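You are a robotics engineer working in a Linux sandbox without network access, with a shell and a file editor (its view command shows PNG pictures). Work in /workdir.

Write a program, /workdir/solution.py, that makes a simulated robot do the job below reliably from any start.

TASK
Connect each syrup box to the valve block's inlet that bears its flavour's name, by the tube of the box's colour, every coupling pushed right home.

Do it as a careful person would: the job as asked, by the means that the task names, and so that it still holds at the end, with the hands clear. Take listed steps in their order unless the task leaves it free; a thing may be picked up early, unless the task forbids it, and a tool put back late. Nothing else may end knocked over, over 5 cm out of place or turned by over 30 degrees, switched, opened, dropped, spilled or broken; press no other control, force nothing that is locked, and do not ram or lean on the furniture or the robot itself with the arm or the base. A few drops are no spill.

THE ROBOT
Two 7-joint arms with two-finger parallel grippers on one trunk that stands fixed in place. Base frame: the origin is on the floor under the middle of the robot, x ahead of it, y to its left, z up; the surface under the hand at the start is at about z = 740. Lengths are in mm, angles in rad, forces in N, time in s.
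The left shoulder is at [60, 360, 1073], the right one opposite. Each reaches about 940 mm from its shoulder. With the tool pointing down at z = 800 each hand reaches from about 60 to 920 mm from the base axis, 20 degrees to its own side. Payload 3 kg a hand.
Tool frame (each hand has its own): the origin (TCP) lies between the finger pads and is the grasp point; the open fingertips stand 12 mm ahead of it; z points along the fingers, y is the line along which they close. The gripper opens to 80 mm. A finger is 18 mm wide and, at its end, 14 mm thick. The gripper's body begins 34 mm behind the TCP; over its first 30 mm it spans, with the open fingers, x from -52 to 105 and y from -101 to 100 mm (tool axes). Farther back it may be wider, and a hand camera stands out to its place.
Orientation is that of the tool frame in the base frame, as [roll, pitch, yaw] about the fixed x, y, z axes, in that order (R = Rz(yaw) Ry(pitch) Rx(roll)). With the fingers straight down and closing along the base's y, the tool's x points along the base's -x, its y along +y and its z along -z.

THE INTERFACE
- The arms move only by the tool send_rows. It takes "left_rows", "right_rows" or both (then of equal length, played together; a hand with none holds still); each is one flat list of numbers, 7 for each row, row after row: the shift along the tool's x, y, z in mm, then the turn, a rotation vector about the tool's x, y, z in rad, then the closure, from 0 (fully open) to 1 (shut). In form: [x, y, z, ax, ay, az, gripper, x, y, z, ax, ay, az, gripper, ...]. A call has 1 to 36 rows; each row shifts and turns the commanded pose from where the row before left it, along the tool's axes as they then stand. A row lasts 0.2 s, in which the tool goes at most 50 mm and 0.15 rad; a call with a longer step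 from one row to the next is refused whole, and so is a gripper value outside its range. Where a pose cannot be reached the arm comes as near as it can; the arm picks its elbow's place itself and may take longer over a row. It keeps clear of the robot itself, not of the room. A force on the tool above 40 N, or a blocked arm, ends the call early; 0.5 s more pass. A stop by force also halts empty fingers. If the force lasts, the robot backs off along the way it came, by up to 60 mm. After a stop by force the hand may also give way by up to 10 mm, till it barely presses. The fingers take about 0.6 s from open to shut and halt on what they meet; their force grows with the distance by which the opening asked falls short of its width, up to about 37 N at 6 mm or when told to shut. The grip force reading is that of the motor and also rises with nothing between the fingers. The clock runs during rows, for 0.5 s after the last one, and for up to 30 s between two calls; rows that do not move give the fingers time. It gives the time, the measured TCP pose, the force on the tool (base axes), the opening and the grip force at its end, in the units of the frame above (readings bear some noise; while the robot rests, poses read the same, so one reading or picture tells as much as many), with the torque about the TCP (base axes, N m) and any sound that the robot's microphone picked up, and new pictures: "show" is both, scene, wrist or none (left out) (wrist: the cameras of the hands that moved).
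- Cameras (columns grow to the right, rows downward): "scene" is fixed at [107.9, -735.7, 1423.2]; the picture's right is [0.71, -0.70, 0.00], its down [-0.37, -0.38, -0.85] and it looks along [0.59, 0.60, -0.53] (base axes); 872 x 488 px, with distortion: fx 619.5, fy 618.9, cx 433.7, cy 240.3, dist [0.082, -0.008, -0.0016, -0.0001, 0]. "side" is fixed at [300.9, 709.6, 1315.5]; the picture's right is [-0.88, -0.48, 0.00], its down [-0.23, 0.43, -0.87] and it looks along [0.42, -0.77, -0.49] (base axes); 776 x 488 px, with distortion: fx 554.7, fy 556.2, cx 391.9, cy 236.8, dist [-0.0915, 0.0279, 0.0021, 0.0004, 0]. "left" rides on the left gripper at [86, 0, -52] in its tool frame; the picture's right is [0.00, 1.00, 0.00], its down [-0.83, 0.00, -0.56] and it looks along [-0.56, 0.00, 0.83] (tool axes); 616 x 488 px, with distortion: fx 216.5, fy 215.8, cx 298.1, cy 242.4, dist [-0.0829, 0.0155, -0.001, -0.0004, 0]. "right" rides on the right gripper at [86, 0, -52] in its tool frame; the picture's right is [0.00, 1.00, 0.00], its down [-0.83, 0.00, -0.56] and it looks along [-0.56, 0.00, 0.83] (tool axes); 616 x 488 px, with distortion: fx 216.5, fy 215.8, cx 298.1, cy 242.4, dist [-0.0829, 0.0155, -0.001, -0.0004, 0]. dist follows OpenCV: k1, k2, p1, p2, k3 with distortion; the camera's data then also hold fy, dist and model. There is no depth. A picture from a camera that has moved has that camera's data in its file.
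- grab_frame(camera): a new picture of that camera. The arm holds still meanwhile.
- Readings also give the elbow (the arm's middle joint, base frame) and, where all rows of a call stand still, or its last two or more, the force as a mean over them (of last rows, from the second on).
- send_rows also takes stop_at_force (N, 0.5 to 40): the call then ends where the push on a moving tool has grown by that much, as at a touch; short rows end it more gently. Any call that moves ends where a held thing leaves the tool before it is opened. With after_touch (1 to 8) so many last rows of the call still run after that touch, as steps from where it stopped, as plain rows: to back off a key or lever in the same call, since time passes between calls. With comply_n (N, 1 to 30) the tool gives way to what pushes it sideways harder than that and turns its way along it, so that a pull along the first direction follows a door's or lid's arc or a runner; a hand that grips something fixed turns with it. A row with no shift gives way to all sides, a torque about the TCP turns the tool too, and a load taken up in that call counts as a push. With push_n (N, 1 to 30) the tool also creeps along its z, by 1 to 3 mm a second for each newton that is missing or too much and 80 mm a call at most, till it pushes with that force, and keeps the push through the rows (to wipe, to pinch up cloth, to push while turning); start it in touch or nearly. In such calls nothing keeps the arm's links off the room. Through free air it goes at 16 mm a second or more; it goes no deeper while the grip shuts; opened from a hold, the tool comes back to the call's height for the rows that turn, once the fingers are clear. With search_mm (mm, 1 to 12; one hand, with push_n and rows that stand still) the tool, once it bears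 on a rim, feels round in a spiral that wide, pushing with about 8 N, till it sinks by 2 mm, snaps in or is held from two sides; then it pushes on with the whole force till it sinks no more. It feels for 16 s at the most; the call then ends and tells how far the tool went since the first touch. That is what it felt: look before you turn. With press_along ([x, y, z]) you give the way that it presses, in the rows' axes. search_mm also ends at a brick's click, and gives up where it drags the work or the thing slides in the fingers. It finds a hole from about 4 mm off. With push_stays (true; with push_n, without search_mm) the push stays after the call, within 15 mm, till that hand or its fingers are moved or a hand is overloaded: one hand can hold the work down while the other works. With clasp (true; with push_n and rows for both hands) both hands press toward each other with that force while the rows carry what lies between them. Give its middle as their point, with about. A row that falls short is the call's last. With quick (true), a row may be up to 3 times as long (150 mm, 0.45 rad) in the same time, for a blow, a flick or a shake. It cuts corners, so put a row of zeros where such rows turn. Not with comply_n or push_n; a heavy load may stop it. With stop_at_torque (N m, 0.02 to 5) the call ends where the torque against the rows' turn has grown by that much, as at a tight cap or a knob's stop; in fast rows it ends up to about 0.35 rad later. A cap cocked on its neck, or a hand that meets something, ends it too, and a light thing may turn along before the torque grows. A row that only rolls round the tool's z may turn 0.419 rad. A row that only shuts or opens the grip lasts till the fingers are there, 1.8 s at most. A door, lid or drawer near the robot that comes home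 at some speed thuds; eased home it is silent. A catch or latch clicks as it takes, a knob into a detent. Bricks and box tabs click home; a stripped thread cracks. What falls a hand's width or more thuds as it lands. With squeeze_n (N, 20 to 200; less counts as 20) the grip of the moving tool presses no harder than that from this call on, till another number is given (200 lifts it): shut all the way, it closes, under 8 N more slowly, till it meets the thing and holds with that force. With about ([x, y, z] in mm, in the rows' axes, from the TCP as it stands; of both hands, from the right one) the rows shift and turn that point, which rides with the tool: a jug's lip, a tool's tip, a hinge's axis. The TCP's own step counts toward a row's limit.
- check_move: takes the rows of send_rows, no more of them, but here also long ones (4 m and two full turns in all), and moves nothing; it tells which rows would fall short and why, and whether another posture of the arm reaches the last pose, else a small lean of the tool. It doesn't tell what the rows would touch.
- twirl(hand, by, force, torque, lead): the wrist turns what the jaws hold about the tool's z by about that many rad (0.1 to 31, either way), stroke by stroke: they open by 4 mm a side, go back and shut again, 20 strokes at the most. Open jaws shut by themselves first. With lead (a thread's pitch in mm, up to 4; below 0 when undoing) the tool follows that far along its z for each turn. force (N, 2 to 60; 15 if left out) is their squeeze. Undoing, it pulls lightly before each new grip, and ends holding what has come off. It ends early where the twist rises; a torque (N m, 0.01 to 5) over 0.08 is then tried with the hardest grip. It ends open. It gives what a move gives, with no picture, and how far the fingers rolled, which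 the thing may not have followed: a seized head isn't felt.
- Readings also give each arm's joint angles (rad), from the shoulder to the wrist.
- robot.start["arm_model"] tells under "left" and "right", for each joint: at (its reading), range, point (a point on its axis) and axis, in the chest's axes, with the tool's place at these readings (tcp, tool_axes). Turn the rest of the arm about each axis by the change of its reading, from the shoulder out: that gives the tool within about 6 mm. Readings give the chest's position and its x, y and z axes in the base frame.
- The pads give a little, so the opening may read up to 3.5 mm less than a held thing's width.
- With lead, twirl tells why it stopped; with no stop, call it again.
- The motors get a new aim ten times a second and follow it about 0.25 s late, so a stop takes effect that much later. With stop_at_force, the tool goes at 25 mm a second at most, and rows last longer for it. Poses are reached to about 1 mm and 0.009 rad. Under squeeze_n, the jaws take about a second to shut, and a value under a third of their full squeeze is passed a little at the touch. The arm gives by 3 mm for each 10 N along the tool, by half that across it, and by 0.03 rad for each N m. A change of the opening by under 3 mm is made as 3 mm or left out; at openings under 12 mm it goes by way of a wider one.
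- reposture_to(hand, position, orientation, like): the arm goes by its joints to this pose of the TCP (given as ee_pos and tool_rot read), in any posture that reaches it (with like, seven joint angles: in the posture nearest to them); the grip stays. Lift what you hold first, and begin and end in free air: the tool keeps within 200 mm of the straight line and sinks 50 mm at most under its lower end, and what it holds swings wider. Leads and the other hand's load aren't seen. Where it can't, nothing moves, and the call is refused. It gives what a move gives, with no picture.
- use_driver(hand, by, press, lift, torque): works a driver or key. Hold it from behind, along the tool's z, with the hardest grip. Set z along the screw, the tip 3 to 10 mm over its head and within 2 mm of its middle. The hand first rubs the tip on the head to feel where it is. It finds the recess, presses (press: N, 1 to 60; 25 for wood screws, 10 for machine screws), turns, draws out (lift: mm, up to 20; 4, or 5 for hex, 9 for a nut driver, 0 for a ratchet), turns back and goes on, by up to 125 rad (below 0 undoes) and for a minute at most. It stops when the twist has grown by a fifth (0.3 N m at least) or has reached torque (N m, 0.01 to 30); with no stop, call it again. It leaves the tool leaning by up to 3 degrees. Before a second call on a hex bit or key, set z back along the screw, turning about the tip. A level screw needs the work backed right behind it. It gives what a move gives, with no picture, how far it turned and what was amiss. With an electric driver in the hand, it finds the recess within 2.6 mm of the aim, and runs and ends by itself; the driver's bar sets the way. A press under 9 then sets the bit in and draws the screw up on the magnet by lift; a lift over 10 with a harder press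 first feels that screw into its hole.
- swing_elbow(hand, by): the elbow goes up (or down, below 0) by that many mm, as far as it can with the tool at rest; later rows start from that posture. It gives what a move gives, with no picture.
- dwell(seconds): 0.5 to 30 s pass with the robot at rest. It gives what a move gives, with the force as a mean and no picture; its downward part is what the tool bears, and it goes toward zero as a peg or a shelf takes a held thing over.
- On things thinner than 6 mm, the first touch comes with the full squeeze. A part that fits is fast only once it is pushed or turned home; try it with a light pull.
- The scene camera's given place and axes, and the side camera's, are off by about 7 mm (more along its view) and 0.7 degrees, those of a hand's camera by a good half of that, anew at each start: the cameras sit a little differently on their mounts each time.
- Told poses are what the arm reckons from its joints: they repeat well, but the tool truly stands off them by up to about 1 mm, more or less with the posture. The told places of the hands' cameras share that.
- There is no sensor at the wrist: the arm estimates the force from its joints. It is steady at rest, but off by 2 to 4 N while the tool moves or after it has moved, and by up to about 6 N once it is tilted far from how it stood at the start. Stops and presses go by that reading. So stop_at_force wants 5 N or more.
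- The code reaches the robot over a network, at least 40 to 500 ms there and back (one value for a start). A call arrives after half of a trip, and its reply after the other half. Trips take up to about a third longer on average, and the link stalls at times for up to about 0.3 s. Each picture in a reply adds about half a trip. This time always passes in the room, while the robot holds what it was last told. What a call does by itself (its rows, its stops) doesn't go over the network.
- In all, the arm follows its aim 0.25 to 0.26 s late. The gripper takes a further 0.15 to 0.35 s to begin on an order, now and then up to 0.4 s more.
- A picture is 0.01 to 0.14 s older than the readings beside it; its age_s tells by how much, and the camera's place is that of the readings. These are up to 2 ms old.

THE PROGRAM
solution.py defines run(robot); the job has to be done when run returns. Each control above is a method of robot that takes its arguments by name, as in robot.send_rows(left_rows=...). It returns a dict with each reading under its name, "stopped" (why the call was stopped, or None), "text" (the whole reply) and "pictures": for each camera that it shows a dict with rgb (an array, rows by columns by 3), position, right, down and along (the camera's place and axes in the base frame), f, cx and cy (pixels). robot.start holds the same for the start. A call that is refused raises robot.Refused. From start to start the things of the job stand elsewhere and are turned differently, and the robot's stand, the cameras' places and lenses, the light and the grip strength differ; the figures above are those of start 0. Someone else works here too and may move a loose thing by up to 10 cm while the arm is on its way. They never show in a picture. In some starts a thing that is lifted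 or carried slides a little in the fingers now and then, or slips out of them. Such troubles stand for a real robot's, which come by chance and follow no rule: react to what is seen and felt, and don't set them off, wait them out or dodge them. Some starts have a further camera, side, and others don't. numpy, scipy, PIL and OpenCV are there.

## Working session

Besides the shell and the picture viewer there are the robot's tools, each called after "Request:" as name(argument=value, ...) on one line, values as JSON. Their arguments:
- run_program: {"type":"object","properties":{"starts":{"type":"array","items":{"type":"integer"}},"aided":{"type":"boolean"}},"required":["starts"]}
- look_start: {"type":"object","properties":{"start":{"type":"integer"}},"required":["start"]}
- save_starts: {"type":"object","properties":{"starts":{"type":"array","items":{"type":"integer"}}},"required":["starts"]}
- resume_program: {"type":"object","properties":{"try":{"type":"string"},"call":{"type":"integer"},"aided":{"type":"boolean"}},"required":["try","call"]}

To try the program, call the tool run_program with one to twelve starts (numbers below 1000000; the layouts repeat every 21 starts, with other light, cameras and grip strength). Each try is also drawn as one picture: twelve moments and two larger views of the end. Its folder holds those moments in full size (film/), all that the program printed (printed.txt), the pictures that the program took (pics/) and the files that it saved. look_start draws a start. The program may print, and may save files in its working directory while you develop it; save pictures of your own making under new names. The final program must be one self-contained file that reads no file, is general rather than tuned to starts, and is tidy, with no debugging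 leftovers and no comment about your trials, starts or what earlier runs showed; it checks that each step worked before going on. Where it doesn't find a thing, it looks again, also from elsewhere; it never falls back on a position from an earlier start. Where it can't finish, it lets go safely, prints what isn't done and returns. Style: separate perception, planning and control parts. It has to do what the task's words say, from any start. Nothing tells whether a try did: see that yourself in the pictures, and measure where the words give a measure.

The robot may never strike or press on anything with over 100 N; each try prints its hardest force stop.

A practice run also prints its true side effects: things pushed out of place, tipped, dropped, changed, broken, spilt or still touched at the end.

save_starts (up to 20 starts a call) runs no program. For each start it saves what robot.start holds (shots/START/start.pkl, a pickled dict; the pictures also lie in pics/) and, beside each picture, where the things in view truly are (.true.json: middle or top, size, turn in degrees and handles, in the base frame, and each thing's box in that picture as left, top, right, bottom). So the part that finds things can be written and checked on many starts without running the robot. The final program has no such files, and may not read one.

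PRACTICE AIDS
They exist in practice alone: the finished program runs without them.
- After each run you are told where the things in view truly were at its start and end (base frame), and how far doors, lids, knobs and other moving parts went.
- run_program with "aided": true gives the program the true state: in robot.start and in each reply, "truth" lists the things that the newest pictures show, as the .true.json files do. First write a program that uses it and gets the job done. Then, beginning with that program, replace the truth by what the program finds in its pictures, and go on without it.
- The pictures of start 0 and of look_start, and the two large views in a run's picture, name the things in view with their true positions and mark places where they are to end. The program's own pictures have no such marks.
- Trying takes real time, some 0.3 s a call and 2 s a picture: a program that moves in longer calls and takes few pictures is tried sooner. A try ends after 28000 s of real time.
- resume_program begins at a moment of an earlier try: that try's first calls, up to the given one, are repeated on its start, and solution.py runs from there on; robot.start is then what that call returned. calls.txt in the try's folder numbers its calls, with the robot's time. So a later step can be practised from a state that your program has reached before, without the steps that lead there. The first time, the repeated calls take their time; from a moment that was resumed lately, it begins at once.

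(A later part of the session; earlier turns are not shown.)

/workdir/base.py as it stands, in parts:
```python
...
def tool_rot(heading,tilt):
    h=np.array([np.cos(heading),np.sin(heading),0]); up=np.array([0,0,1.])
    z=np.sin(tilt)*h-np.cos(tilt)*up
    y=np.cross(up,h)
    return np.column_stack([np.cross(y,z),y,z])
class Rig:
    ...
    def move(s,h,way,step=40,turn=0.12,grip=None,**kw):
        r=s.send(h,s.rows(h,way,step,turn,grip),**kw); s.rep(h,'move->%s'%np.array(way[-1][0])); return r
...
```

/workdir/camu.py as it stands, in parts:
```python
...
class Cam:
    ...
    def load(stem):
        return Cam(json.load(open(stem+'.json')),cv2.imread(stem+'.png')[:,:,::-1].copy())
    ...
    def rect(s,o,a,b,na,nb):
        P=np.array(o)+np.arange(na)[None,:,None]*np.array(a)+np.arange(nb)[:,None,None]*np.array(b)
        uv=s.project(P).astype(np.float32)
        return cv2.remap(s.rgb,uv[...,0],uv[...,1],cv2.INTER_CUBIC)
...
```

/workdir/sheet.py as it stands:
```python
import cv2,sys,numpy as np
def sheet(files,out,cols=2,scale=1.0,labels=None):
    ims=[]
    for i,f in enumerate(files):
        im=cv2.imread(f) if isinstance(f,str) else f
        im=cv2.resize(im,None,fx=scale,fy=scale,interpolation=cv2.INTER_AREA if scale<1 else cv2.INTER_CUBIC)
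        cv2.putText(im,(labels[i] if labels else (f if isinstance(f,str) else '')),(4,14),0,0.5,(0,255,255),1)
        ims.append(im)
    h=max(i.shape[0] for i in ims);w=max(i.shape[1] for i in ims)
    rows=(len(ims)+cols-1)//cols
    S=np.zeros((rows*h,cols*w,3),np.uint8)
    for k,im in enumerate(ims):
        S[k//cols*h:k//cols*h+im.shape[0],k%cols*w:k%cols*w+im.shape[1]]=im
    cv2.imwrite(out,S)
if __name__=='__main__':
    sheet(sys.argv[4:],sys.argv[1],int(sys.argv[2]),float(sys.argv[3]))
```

Request:
run_program(starts=[0,6,12,16,18,28,45,62], aided=true)

```text
start 0: the program ran to its end; ended at 50 s after 18 calls; force stops 0; side effects: none; picture: runs/009_start0/film.png
truly, at the start (base frame, mm): red tube middle [730.0, 8.0, 744.0]; red coupling middle [718.0, 281.0, 748.0], turned 100.0 degrees; red coupling middle [769.0, -263.0, 748.0], turned 71.0 degrees; yellow tube middle [654.0, -217.0, 744.0]; yellow coupling middle [610.0, 52.0, 748.0], turned 9.0 degrees; yellow coupling middle [711.0, -484.0, 748.0], turned 50.0 degrees; green tube middle [773.0, -106.0, 744.0]; green coupling middle [749.0, 167.0, 748.0], turned 91.0 degrees; green coupling middle [794.0, -379.0, 748.0], turned 15.0 degrees; blue tube middle [698.0, -114.0, 744.0]; blue coupling middle [702.0, 160.0, 748.0], turned 43.0 degrees; blue coupling middle [711.0, -387.0, 748.0], turned 48.0 degrees; purple tube middle [649.0, 3.0, 744.0]; purple coupling middle [635.0, 276.0, 748.0], turned 17.0 degrees; purple coupling middle [643.0, -271.0, 748.0], turned -95.0 degrees; tonic syrup box middle [880.0, 190.0, 840.0], turned -90.0 degrees
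truly, at the end (base frame, mm): red tube middle [730.0, 8.0, 744.0]; red coupling middle [718.0, 281.0, 748.0], turned 100.0 degrees; red coupling middle [769.0, -263.0, 748.0], turned 71.0 degrees; yellow tube middle [654.0, -217.0, 744.0]; yellow coupling middle [610.0, 52.0, 748.0], turned 9.0 degrees; yellow coupling middle [711.0, -484.0, 748.0], turned 50.0 degrees; green tube middle [773.0, -106.0, 744.0]; green coupling middle [749.0, 167.0, 748.0], turned 91.0 degrees; green coupling middle [794.0, -379.0, 748.0], turned 15.0 degrees; blue tube middle [698.0, -114.0, 744.0]; blue coupling middle [702.0, 160.0, 748.0], turned 43.0 degrees; blue coupling middle [711.0, -387.0, 748.0], turned 48.0 degrees; purple tube middle [649.0, 3.0, 744.0]; purple coupling middle [635.0, 276.0, 748.0], turned 17.0 degrees; purple coupling middle [643.0, -271.0, 748.0], turned -95.0 degrees

start 6: the program ran to its end; ended at 42 s after 18 calls; force stops 0; side effects: none; picture: runs/009_start6/film.png
truly, at the start (base frame, mm): red tube middle [743.0, 141.0, 744.0]; red coupling middle [755.0, 415.0, 748.0], turned 39.0 degrees; red coupling middle [732.0, -133.0, 748.0], turned 13.0 degrees; yellow tube middle [595.0, 42.0, 744.0]; yellow coupling middle [624.0, 308.0, 748.0], turned -13.0 degrees; yellow coupling middle [649.0, -222.0, 748.0], turned 180.0 degrees; green tube middle [754.0, 19.0, 744.0]; green coupling middle [776.0, 292.0, 748.0], turned 43.0 degrees; green coupling middle [743.0, -255.0, 748.0], turned 19.0 degrees; blue tube middle [679.0, -67.0, 744.0]; blue coupling middle [701.0, 206.0, 748.0], turned 23.0 degrees; blue coupling middle [656.0, -340.0, 748.0], turned 22.0 degrees; purple tube middle [621.0, 131.0, 745.0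]; purple coupling middle [680.0, 397.0, 748.0], turned 1.0 degrees; purple coupling middle [520.0, -121.0, 732.0], turned -132.0 degrees; lagoon syrup box middle [880.0, -180.0, 840.0], turned -90.0 degrees
truly, at the end (base frame, mm): red tube middle [743.0, 141.0, 744.0]; red coupling middle [755.0, 415.0, 748.0], turned 39.0 degrees; red coupling middle [732.0, -133.0, 748.0], turned 13.0 degrees; yellow tube middle [595.0, 42.0, 744.0]; yellow coupling middle [624.0, 308.0, 748.0], turned -13.0 degrees; yellow coupling middle [649.0, -222.0, 748.0], turned 180.0 degrees; green tube middle [754.0, 19.0, 744.0]; green coupling middle [776.0, 292.0, 748.0], turned 43.0 degrees; green coupling middle [743.0, -255.0, 748.0], turned 19.0 degrees; blue tube middle [679.0, -67.0, 744.0]; blue coupling middle [701.0, 206.0, 748.0], turned 23.0 degrees; blue coupling middle [656.0, -340.0, 748.0], turned 22.0 degrees; purple tube middle [621.0, 131.0, 745.0]; purple coupling middle [680.0, 397.0, 748.0], turned 1.0 degrees; purple coupling middle [520.0, -121.0, 732.0], turned -132.0 degrees; cola syrup box middle [875.0, 412.0, 840.0], turned -86.0 degrees

start 12: the program ran to its end; ended at 42 s after 18 calls; force stops 0; side effects: none; picture: runs/009_start12/film.png
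truly, at the start (base frame, mm): red tube middle [718.0, 88.0, 746.0]; red coupling middle [722.0, 359.0, 748.0], turned 137.0 degrees; red coupling middle [765.0, -180.0, 749.0], turned -75.0 degrees; yellow tube middle [627.0, -99.0, 748.0]; yellow coupling middle [586.0, 171.0, 748.0], turned -167.0 degrees; yellow coupling middle [654.0, -372.0, 748.0], turned 1.0 degrees; green tube middle [753.0, -103.0, 745.0]; green coupling middle [777.0, 169.0, 749.0], turned -101.0 degrees; green coupling middle [750.0, -377.0, 748.0], turned 32.0 degrees; blue tube middle [744.0, -10.0, 746.0]; blue coupling middle [755.0, 263.0, 748.0], turned -178.0 degrees; blue coupling middle [715.0, -283.0, 748.0], turned -7.0 degrees; purple tube middle [677.0, 11.0, 748.0]; purple coupling middle [698.0, 284.0, 748.0], turned 180.0 degrees; purple coupling middle [630.0, -258.0, 749.0], turned -16.0 degrees; lagoon syrup box middle [880.0, -230.0, 840.0], turned -90.0 degrees
truly, at the end (base frame, mm): red tube middle [718.0, 88.0, 746.0]; red coupling middle [722.0, 359.0, 748.0], turned 137.0 degrees; red coupling middle [765.0, -180.0, 749.0], turned -75.0 degrees; yellow tube middle [627.0, -99.0, 748.0]; yellow coupling middle [586.0, 171.0, 748.0], turned -167.0 degrees; yellow coupling middle [654.0, -372.0, 748.0], turned 1.0 degrees; green tube middle [753.0, -103.0, 745.0]; green coupling middle [777.0, 169.0, 749.0], turned -101.0 degrees; green coupling middle [750.0, -377.0, 748.0], turned 32.0 degrees; blue tube middle [744.0, -10.0, 746.0]; blue coupling middle [755.0, 263.0, 748.0], turned -178.0 degrees; blue coupling middle [715.0, -283.0, 748.0], turned -7.0 degrees; purple tube middle [677.0, 11.0, 748.0]; purple coupling middle [698.0, 284.0, 748.0],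 turned 180.0 degrees; purple coupling middle [630.0, -258.0, 749.0], turned -16.0 degrees; cola syrup box middle [870.0, 362.0, 840.0], turned -85.0 degrees

start 16: the program ran to its end; ended at 43 s after 18 calls; force stops 0; side effects: none; picture: runs/009_start16/film.png
truly, at the start (base frame, mm): red tube middle [736.0, 98.0, 744.0]; red coupling middle [753.0, 371.0, 748.0], turned 91.0 degrees; red coupling middle [718.0, -176.0, 748.0], turned 5.0 degrees; yellow tube middle [608.0, -101.0, 744.0]; yellow coupling middle [616.0, 173.0, 748.0], turned 7.0 degrees; yellow coupling middle [595.0, -374.0, 748.0], turned 56.0 degrees; green tube middle [760.0, -106.0, 744.0]; green coupling middle [755.0, 168.0, 748.0], turned 97.0 degrees; green coupling middle [764.0, -380.0, 748.0], turned 10.0 degrees; blue tube middle [696.0, -147.0, 744.0]; blue coupling middle [701.0, 127.0, 748.0], turned 23.0 degrees; blue coupling middle [690.0, -421.0, 748.0], turned 12.0 degrees; purple tube middle [631.0, 11.0, 746.0]; purple coupling middle [680.0, 280.0, 748.0], turned -2.0 degrees; purple coupling middle [537.0, -243.0, 748.0], turned -180.0 degrees; berry syrup box middle [878.0, -352.0, 840.0], turned -94.0 degrees
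truly, at the end (base frame, mm): red tube middle [736.0, 98.0, 744.0]; red coupling middle [753.0, 371.0, 748.0], turned 91.0 degrees; red coupling middle [718.0, -176.0, 748.0], turned 5.0 degrees; yellow tube middle [608.0, -101.0, 744.0]; yellow coupling middle [616.0, 173.0, 748.0], turned 7.0 degrees; yellow coupling middle [595.0, -374.0, 748.0], turned 56.0 degrees; green tube middle [760.0, -106.0, 744.0]; green coupling middle [755.0, 168.0, 748.0], turned 97.0 degrees; green coupling middle [764.0, -380.0, 748.0], turned 10.0 degrees; blue tube middle [696.0, -147.0, 744.0]; blue coupling middle [701.0, 127.0, 748.0], turned 23.0 degrees; blue coupling middle [690.0, -421.0, 748.0], turned 12.0 degrees; purple tube middle [631.0, 11.0, 746.0]; purple coupling middle [680.0, 280.0, 748.0], turned -2.0 degrees; purple coupling middle [537.0, -243.0, 748.0], turned -180.0 degrees

start 18: the program ran to its end; ended at 49 s after 18 calls; force stops 0; side effects: none; picture: runs/009_start18/film.png
truly, at the start (base frame, mm): red tube middle [746.0, -75.0, 744.0]; red coupling middle [750.0, 199.0, 748.0], turned 110.0 degrees; red coupling middle [783.0, -344.0, 748.0], turned -73.0 degrees; yellow tube middle [661.0, -232.0, 744.0]; yellow coupling middle [646.0, 41.0, 748.0], turned 5.0 degrees; yellow coupling middle [674.0, -506.0, 748.0], turned 178.0 degrees; green tube middle [767.0, -230.0, 744.0]; green coupling middle [772.0, 44.0, 748.0], turned 76.0 degrees; green coupling middle [760.0, -504.0, 748.0], turned 3.0 degrees; blue tube middle [706.0, -168.0, 744.0]; blue coupling middle [693.0, 106.0, 748.0], turned 47.0 degrees; blue coupling middle [722.0, -441.0, 748.0], turned 50.0 degrees; purple tube middle [604.0, -163.0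, 744.0]; purple coupling middle [595.0, 111.0, 748.0], turned 5.0 degrees; purple coupling middle [616.0, -436.0, 748.0], turned 172.0 degrees; tonic syrup box middle [880.0, 140.0, 840.0], turned -90.0 degrees
truly, at the end (base frame, mm): red tube middle [746.0, -75.0, 744.0]; red coupling middle [750.0, 199.0, 748.0], turned 110.0 degrees; red coupling middle [783.0, -344.0, 748.0], turned -73.0 degrees; yellow tube middle [661.0, -232.0, 744.0]; yellow coupling middle [646.0, 41.0, 748.0], turned 5.0 degrees; yellow coupling middle [674.0, -506.0, 748.0], turned 178.0 degrees; green tube middle [767.0, -230.0, 744.0]; green coupling middle [772.0, 44.0, 748.0], turned 76.0 degrees; green coupling middle [760.0, -504.0, 748.0], turned 3.0 degrees; blue tube middle [706.0, -168.0, 744.0]; blue coupling middle [693.0, 106.0, 748.0], turned 47.0 degrees; blue coupling middle [722.0, -441.0, 748.0], turned 50.0 degrees; purple tube middle [604.0, -163.0, 744.0]; purple coupling middle [595.0, 111.0, 748.0], turned 5.0 degrees; purple coupling middle [616.0, -436.0, 748.0], turned 172.0 degrees; berry syrup box middle [880.0, -440.0, 840.0], turned -90.0 degrees

start 28: the program ran to its end; ended at 52 s after 18 calls; force stops 0; side effects: none; picture: runs/009_start28/film.png
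truly, at the start (base frame, mm): red tube middle [732.0, 63.0, 744.0]; red coupling middle [739.0, 337.0, 748.0], turned 93.0 degrees; red coupling middle [724.0, -211.0, 748.0], turned 7.0 degrees; yellow tube middle [608.0, -111.0, 744.0]; yellow coupling middle [570.0, 160.0, 748.0], turned 26.0 degrees; yellow coupling middle [643.0, -383.0, 748.0], turned 164.0 degrees; green tube middle [757.0, -89.0, 744.0]; green coupling middle [765.0, 185.0, 748.0], turned 94.0 degrees; green coupling middle [747.0, -363.0, 748.0], turned 7.0 degrees; blue tube middle [699.0, -48.0, 744.0]; blue coupling middle [696.0, 226.0, 748.0], turned 25.0 degrees; blue coupling middle [701.0, -322.0, 748.0], turned 13.0 degrees; purple tube middle [630.0, 67.0, 745.0]; purple coupling middle [658.0, 339.0, 748.0], turned 1.0 degrees; purple coupling middle [564.0, -197.0, 748.0], turned -114.0 degrees
truly, at the end (base frame, mm): red tube middle [732.0, 63.0, 744.0]; red coupling middle [739.0, 337.0, 748.0], turned 93.0 degrees; red coupling middle [724.0, -211.0, 748.0], turned 7.0 degrees; yellow tube middle [608.0, -111.0, 744.0]; yellow coupling middle [570.0, 160.0, 748.0], turned 26.0 degrees; yellow coupling middle [643.0, -383.0, 748.0], turned 164.0 degrees; green tube middle [757.0, -89.0, 744.0]; green coupling middle [765.0, 185.0, 748.0], turned 94.0 degrees; green coupling middle [747.0, -363.0, 748.0], turned 7.0 degrees; blue tube middle [699.0, -48.0, 744.0]; blue coupling middle [696.0, 226.0, 748.0], turned 25.0 degrees; blue coupling middle [701.0, -322.0, 748.0], turned 13.0 degrees; purple tube middle [630.0, 67.0, 745.0]; purple coupling middle [658.0, 339.0, 748.0], turned 1.0 degrees; purple coupling middle [564.0, -197.0, 748.0], turned -114.0 degrees

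start 45: the program ran to its end; ended at 46 s after 18 calls; force stops 0; side effects: none; picture: runs/009_start45/film.png
truly, at the start (base frame, mm): red tube middle [746.0, 97.0, 745.0]; red coupling middle [749.0, 370.0, 748.0], turned 166.0 degrees; red coupling middle [783.0, -173.0, 748.0], turned -8.0 degrees; yellow tube middle [605.0, -21.0, 744.0]; yellow coupling middle [623.0, 253.0, 748.0], turned -2.0 degrees; yellow coupling middle [585.0, -294.0, 748.0], turned 171.0 degrees; green tube middle [769.0, -95.0, 744.0]; green coupling middle [772.0, 179.0, 748.0], turned 62.0 degrees; green coupling middle [764.0, -369.0, 748.0], turned 25.0 degrees; blue tube middle [712.0, -93.0, 744.0]; blue coupling middle [726.0, 180.0, 748.0], turned 17.0 degrees; blue coupling middle [720.0, -367.0, 748.0], turned 58.0 degrees; purple tube middle [685.0, 48.0, 744.0]; purple coupling middle [702.0, 322.0, 748.0], turned 4.0 degrees; purple coupling middle [672.0, -225.0, 748.0], turned 125.0 degrees; lime syrup box middle [880.0, 130.0, 840.0], turned -90.0 degrees
truly, at the end (base frame, mm): red tube middle [746.0, 97.0, 745.0]; red coupling middle [749.0, 370.0, 748.0], turned 166.0 degrees; red coupling middle [783.0, -173.0, 748.0], turned -8.0 degrees; yellow tube middle [605.0, -21.0, 744.0]; yellow coupling middle [623.0, 253.0, 748.0], turned -2.0 degrees; yellow coupling middle [585.0, -294.0, 748.0], turned 171.0 degrees; green tube middle [769.0, -95.0, 744.0]; green coupling middle [772.0, 179.0, 748.0], turned 62.0 degrees; green coupling middle [764.0, -369.0, 748.0], turned 25.0 degrees; blue tube middle [712.0, -93.0, 744.0]; blue coupling middle [726.0, 180.0, 748.0], turned 17.0 degrees; blue coupling middle [720.0, -367.0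, 748.0], turned 58.0 degrees; purple tube middle [685.0, 48.0, 744.0]; purple coupling middle [702.0, 322.0, 748.0], turned 4.0 degrees; purple coupling middle [672.0, -225.0, 748.0], turned 125.0 degrees; cola syrup box middle [872.0, 379.0, 840.0], turned -75.0 degrees

start 62: the program ran to its end; ended at 42 s after 18 calls; force stops 0; side effects: none; picture: runs/009_start62/film.png
truly, at the start (base frame, mm): red tube middle [696.0, -5.0, 744.0]; red coupling middle [744.0, 264.0, 748.0], turned 54.0 degrees; red coupling middle [686.0, -278.0, 748.0], turned 30.0 degrees; yellow tube middle [617.0, -110.0, 744.0]; yellow coupling middle [634.0, 164.0, 748.0], turned -2.0 degrees; yellow coupling middle [599.0, -383.0, 748.0], turned 172.0 degrees; green tube middle [756.0, -246.0, 744.0]; green coupling middle [770.0, 28.0, 748.0], turned 148.0 degrees; green coupling middle [739.0, -520.0, 748.0], turned 25.0 degrees; blue tube middle [748.0, -124.0, 744.0]; blue coupling middle [772.0, 149.0, 748.0], turned 37.0 degrees; blue coupling middle [730.0, -398.0, 748.0], turned 21.0 degrees; purple tube middle [635.0, -196.0, 744.0]; purple coupling middle [667.0, 77.0, 748.0], turned -4.0 degrees; purple coupling middle [606.0, -468.0, 748.0], turned 162.0 degrees; lagoon syrup box middle [880.0, -330.0, 840.0], turned -90.0 degrees
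truly, at the end (base frame, mm): red tube middle [696.0, -5.0, 744.0]; red coupling middle [744.0, 264.0, 748.0], turned 54.0 degrees; red coupling middle [686.0, -278.0, 748.0], turned 30.0 degrees; yellow tube middle [617.0, -110.0, 744.0]; yellow coupling middle [634.0, 164.0, 748.0], turned -2.0 degrees; yellow coupling middle [599.0, -383.0, 748.0], turned 172.0 degrees; green tube middle [756.0, -246.0, 744.0]; green coupling middle [770.0, 28.0, 748.0], turned 148.0 degrees; green coupling middle [739.0, -520.0, 748.0], turned 25.0 degrees; blue tube middle [748.0, -124.0, 744.0]; blue coupling middle [772.0, 149.0, 748.0], turned 37.0 degrees; blue coupling middle [730.0, -398.0, 748.0], turned 21.0 degrees; purple tube middle [635.0, -196.0, 744.0]; purple coupling middle [667.0, 77.0, 748.0], turned -4.0 degrees; purple coupling middle [606.0, -468.0, 748.0], turned 162.0 degrees; berry syrup box middle [880.0, -440.0, 840.0], turned -90.0 degrees
```

```bash
cd /workdir; ls runs
```

```text
002_start20
003_start0
004_start0
005_start0
006_start0
007_start0
008_start0
009_start0
009_start12
009_start16
009_start18
009_start28
009_start45
009_start6
009_start62
```

```bash
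cd /workdir; python3 -c "
import pickle,cv2
from sheet import sheet
D=pickle.load(open('runs/009_start45/survey.pkl','rb'))
sheet([d['pic']['rgb'][:,:,::-1].copy() for d in D[:12]],'view/a.jpg',4,0.8)
ims=[];lab=[]
for s in (0,6,12,16,18,28,45,62):
  D=pickle.load(open(f'runs/009_start{s}/survey.pkl','rb'))
  ims+=[D[0]['pic']['rgb'][80:400,:,::-1].copy(),D[7]['pic']['rgb'][80:400,:,::-1].copy()];lab+=[str(s)]*2
sheet(ims,'view/b.jpg',4,0.8,lab)
"
```

```text
(no output)
```

View /workdir/view/a.jpg

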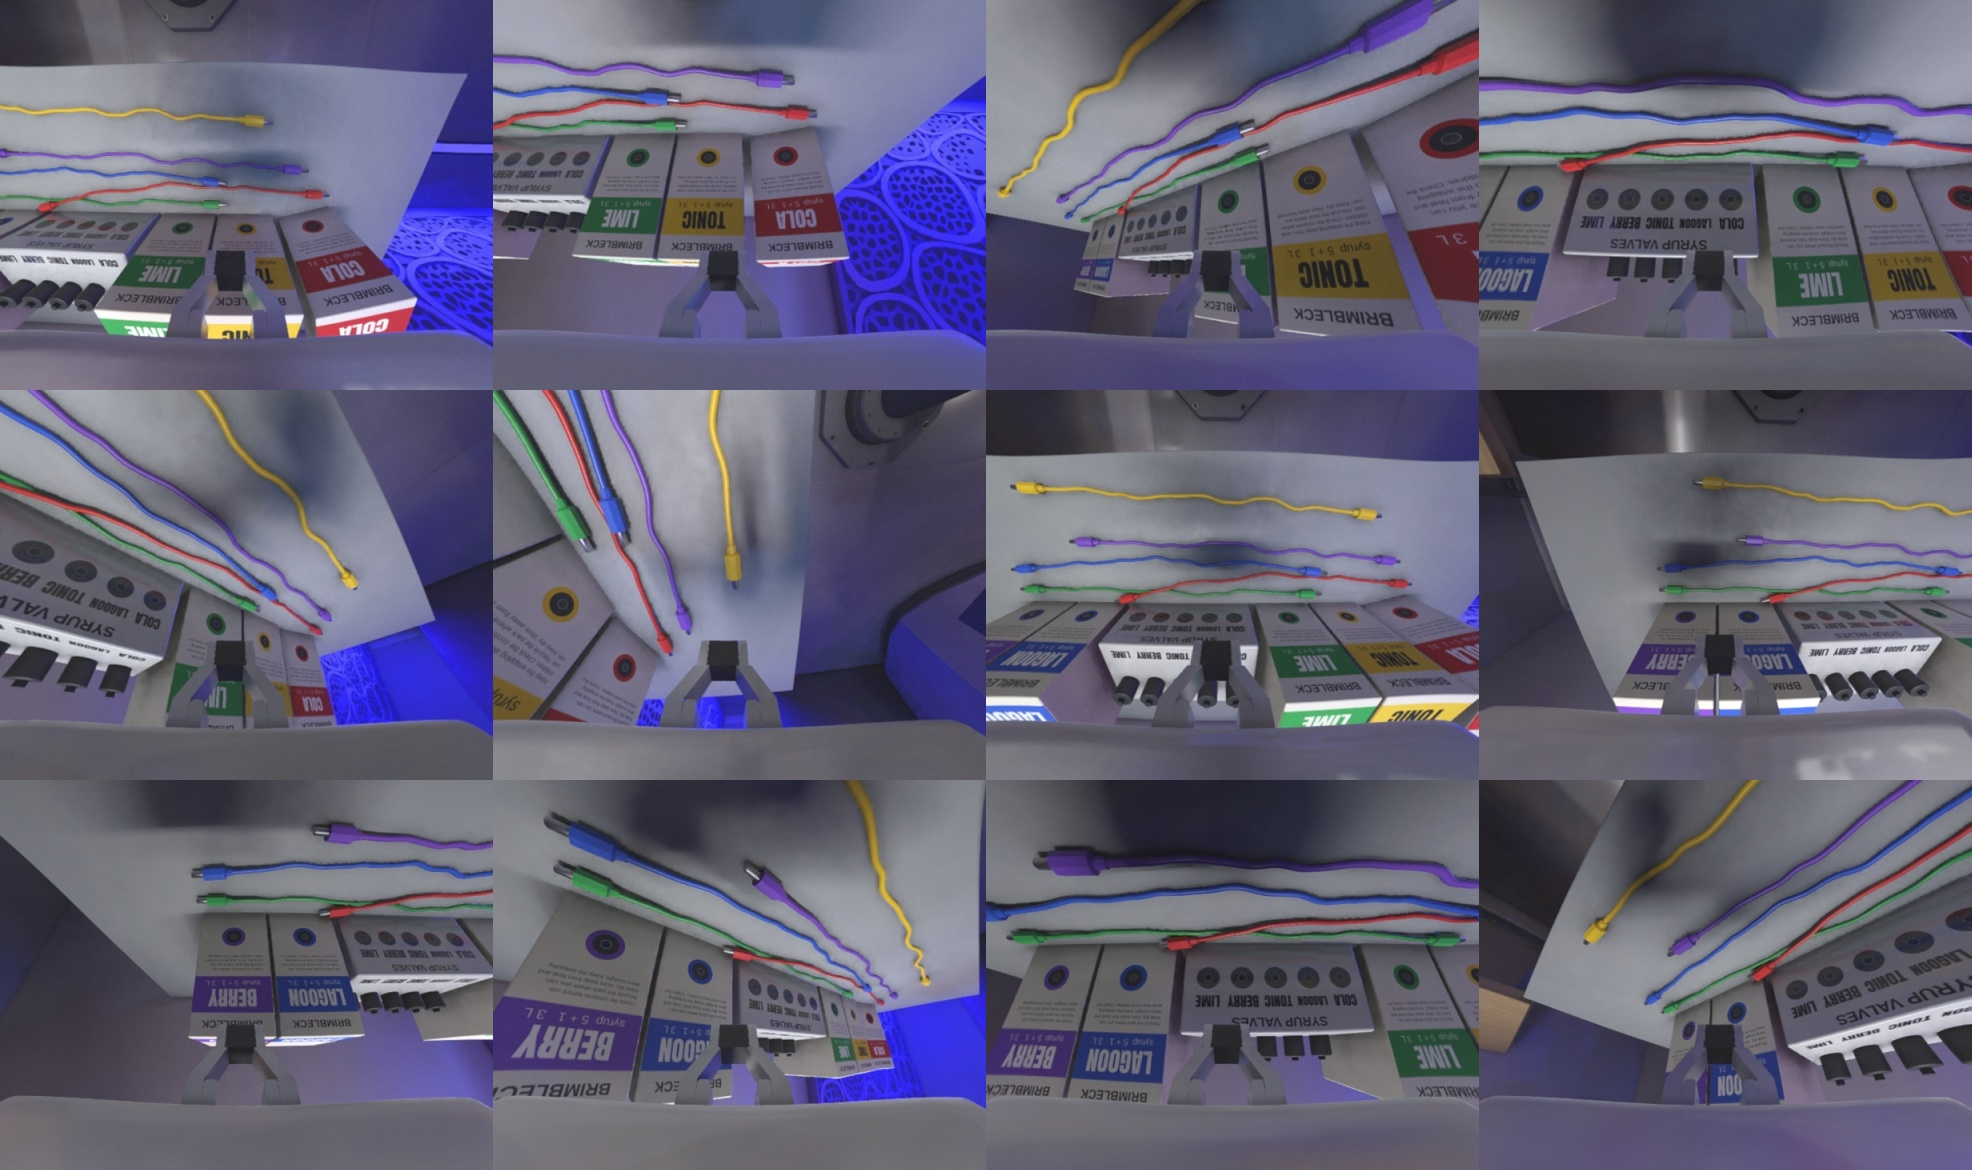

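View /workdir/view/b.jpg

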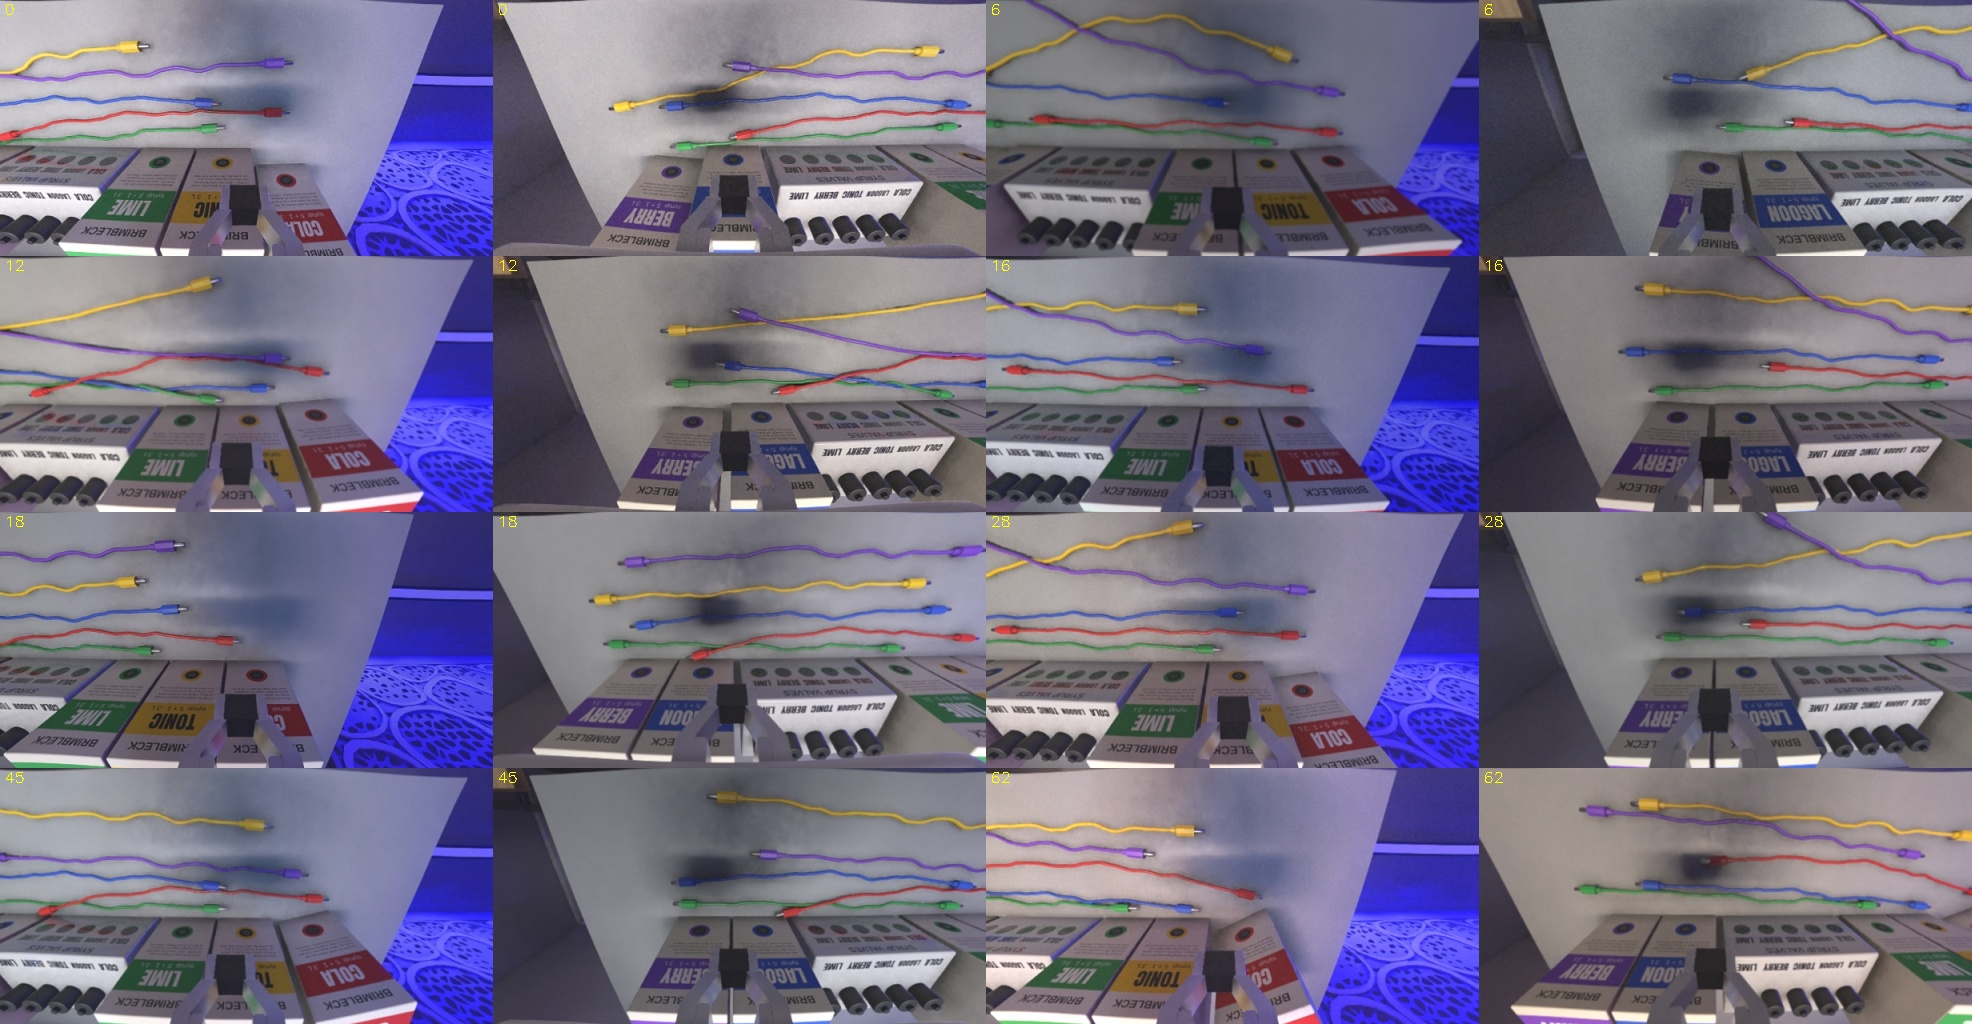

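```bash
cd /workdir; cat > solution.py <<'E'
import sys,os
sys.path.insert(0,'/workdir')
from base import *
def run(robot):
    g=Rig(robot); d=np.radians
    for h,s in (('left',1),('right',-1)):
        g.move(h,[([520,s*450,1100],tool_rot(0,0))],grip=1.0)
    def over(h,y): g.move(h,[([680,y,900],tool_rot(0,d(0))),([700,y,930],tool_rot(0,d(-10)))],show='wrist')
    def rake(h,y,x0,x1,z=756.8):
        R=tool_rot(0,d(32))
        g.move(h,[([x0-15,y,850],R),([x0,y,775],R)]); g.move(h,[([x0,y,z],R)],step=4,stop_at_force=8)
        g.move(h,[([x1,y,z],R)],step=10); g.move(h,[([x1+3,y,800],R)],step=20)
    h='right'
    over(h,-300)
    rake(h,-320,770,735); over(h,-300)
    rake(h,-320,750,700); over(h,-300)
    rake(h,-320,720,660); over(h,-300)
    g.move(h,[([520,-450,1100],tool_rot(0,0))])
    h='left'
    over(h,250)
    rake(h,337,765,680); over(h,250)
    rake(h,150,771,740); over(h,250)
    rake(h,150,760,700); over(h,250)
    g.move(h,[([520,450,1100],tool_rot(0,0))])
E
```

```text
(no output)
```

Request:
run_program(starts=[28])

```text
start 28: the program ran to its end; ended at 84 s after 36 calls; force stops 0; side effects: none; picture: runs/010_start28/film.png
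truly, at the start (base frame, mm): red tube middle [732.0, 63.0, 744.0]; red coupling middle [739.0, 337.0, 748.0], turned 93.0 degrees; red coupling middle [724.0, -211.0, 748.0], turned 7.0 degrees; yellow tube middle [608.0, -111.0, 744.0]; yellow coupling middle [570.0, 160.0, 748.0], turned 26.0 degrees; yellow coupling middle [643.0, -383.0, 748.0], turned 164.0 degrees; green tube middle [757.0, -89.0, 744.0]; green coupling middle [765.0, 185.0, 748.0], turned 94.0 degrees; green coupling middle [747.0, -363.0, 748.0], turned 7.0 degrees; blue tube middle [699.0, -48.0, 744.0]; blue coupling middle [696.0, 226.0, 748.0], turned 25.0 degrees; blue coupling middle [701.0, -322.0, 748.0], turned 13.0 degrees; purple tube middle [630.0, 67.0, 745.0]; purple coupling middle [658.0, 339.0, 748.0], turned 1.0 degrees; purple coupling middle [564.0, -197.0, 748.0], turned -114.0 degrees
truly, at the end (base frame, mm): red tube middle [717.0, 62.0, 744.0]; red coupling middle [665.0, 325.0, 749.0], turned -156.0 degrees; red coupling middle [689.0, -206.0, 749.0], turned -15.0 degrees; yellow tube middle [583.0, -113.0, 744.0]; yellow coupling middle [569.0, 158.0, 748.0], turned 38.0 degrees; yellow coupling middle [537.0, -380.0, 748.0], turned -133.0 degrees; green tube middle [728.0, -104.0, 744.0]; green coupling middle [777.0, 165.0, 749.0], turned 167.0 degrees; green coupling middle [652.0, -367.0, 749.0], turned -17.0 degrees; blue tube middle [688.0, -46.0, 744.0]; blue coupling middle [691.0, 227.0, 749.0], turned 163.0 degrees; blue coupling middle [640.0, -313.0, 749.0], turned -13.0 degrees; purple tube middle [626.0, 67.0, 746.0]; purple coupling middle [641.0, 339.0, 749.0], turned 56.0 degrees; purple coupling middle [567.0, -199.0, 749.0], turned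 -119.0 degrees
e->[ 520 -450 1100] pos [519.8, -451.1, 1099.5] F [-1.8, -0.8, -0.4] M [0.06, 0.13, 0.15] w 0.0 28.2 
t=46.5 l move->[700 250 930] pos [699.8, 250.4, 930.3] F [-3.2, 2.0, -1.7] M [-0.03, -0.17, -0.15] w 0.0 28.0 
t=49.5 l move->[765 337 775] pos [764.6, 337.4, 776.6] F [0.0, 1.7, -0.5] M [0.09, 0.21, 0.09] w 0.0 28.2 
t=51.6 l move->[765.  337.  756.8] pos [765.7, 337.1, 763.5] F [-2.2, 0.8, -0.6] M [-0.13, 0.01, 0.11] w 0.0 28.1 ["stopped in row 5 (left hand): the force on the tool changed by as much as was asked; the commanded pose now lies on the row's line, as far along as the tool got"]
t=54.4 l move->[680.  337.  756.8] pos [679.5, 337.0, 756.6] F [0.6, 2.6, -0.3] M [-0.04, -0.03, -0.13] w 0.0 27.8 
t=56.0 l move->[683 337 800] pos [681.7, 337.1, 799.5] F [-1.4, 2.8, 0.0] M [-0.28, 0.24, -0.09] w 0.0 28.2 
t=58.3 l move->[700 250 930] pos [698.9, 250.3, 929.3] F [-1.9, 1.3, -1.3] M [-0.14, -0.03, -0.28] w 0.0 28.1 
t=61.5 l move->[771 150 775] pos [770.0, 150.1, 774.5] F [-2.8, 2.0, -3.7] M [-0.08, -0.28, -0.13] w 0.0 28.2 
t=63.4 l move->[771.  150.  756.8] pos [770.9, 149.8, 770.4] F [-2.3, 1.8, -2.2] M [-0.14, -0.21, -0.06] w 0.0 28.0 ["stopped in row 4 (left hand): the force on the tool changed by as much as was asked; the commanded pose now lies on the row's line, as far along as the tool got"]
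t=65.2 l move->[740.  150.  756.8] pos [738.8, 150.1, 759.8] F [-13.0, 7.6, 21.1] M [0.08, -0.91, -0.03] w 0.0 28.6 
t=66.7 l move->[743 150 800] pos [742.4, 150.1, 799.9] F [-1.0, 2.6, -1.8] M [-0.11, -0.06, -0.27] w 0.0 27.8 
t=69.2 l move->[700 250 930] pos [699.0, 250.2, 930.5] F [-3.2, 0.7, -2.7] M [0.12, 0.01, 0.08] w 0.0 28.3 
t=72.2 l move->[760 150 775] pos [759.5, 150.0, 774.7] F [-1.6, 3.8, -1.1] M [-0.33, 0.06, -0.08] w 0.0 28.2 
t=74.1 l move->[760.  150.  756.8] pos [759.5, 149.7, 770.7] F [-2.7, 3.0, -2.0] M [0.02, 0.02, -0.21] w 0.0 28.2 ["stopped in row 4 (left hand): the force on the tool changed by as much as was asked; the commanded pose now lies on the row's line, as far along as the tool got"]
t=76.4 l move->[700.  150.  756.8] pos [699.3, 150.4, 757.2] F [-0.2, 4.5, -0.2] M [-0.28, 0.3, -0.17] w 0.0 28.3 
t=77.9 l move->[703 150 800] pos [702.8, 150.3, 799.2] F [-1.1, 1.9, -1.5] M [-0.12, -0.01, -0.15] w 0.0 27.8 
t=80.3 l move->[700 250 930] pos [699.3, 250.3, 929.6] F [-1.9, 0.3, -0.6] M [0.05, 0.25, -0.07] w 0.0 27.7 
t=83.8 l move->[ 520  450 1100] pos [520.5, 448.9, 1098.6] F [-1.0, 1.8, -1.5] M [-0.2, 0.29, -0.13] w 0.0 28.0
```

```bash
cd /workdir; cat > tops.py <<'E'
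import sys,glob,os
from camu import *
from sheet import sheet
D=sys.argv[1]; fs=sorted(f[:-4] for f in glob.glob(D+'/pics/*.png') if ('left' in f or 'right' in f) and '/000_' not in f)
if len(sys.argv)>2: fs=eval('fs[%s]'%sys.argv[2])
ims=[];lab=[]
for f in fs:
    c=Cam.load(f)
    if c.p[2]<930: continue
    ims.append(c.rect([830,c.p[1]+300,745],[0,-1,0],[-1,0,0],600,320)[:,:,::-1].copy()); lab.append(os.path.basename(f))
sheet(ims,'view/a.jpg',3,1,lab)
E
python3 tops.py $(ls -d runs/*/ | tail -1); grep -c stopped $(ls -d runs/*/ | tail -1)printed.txt
```

```text
3
```

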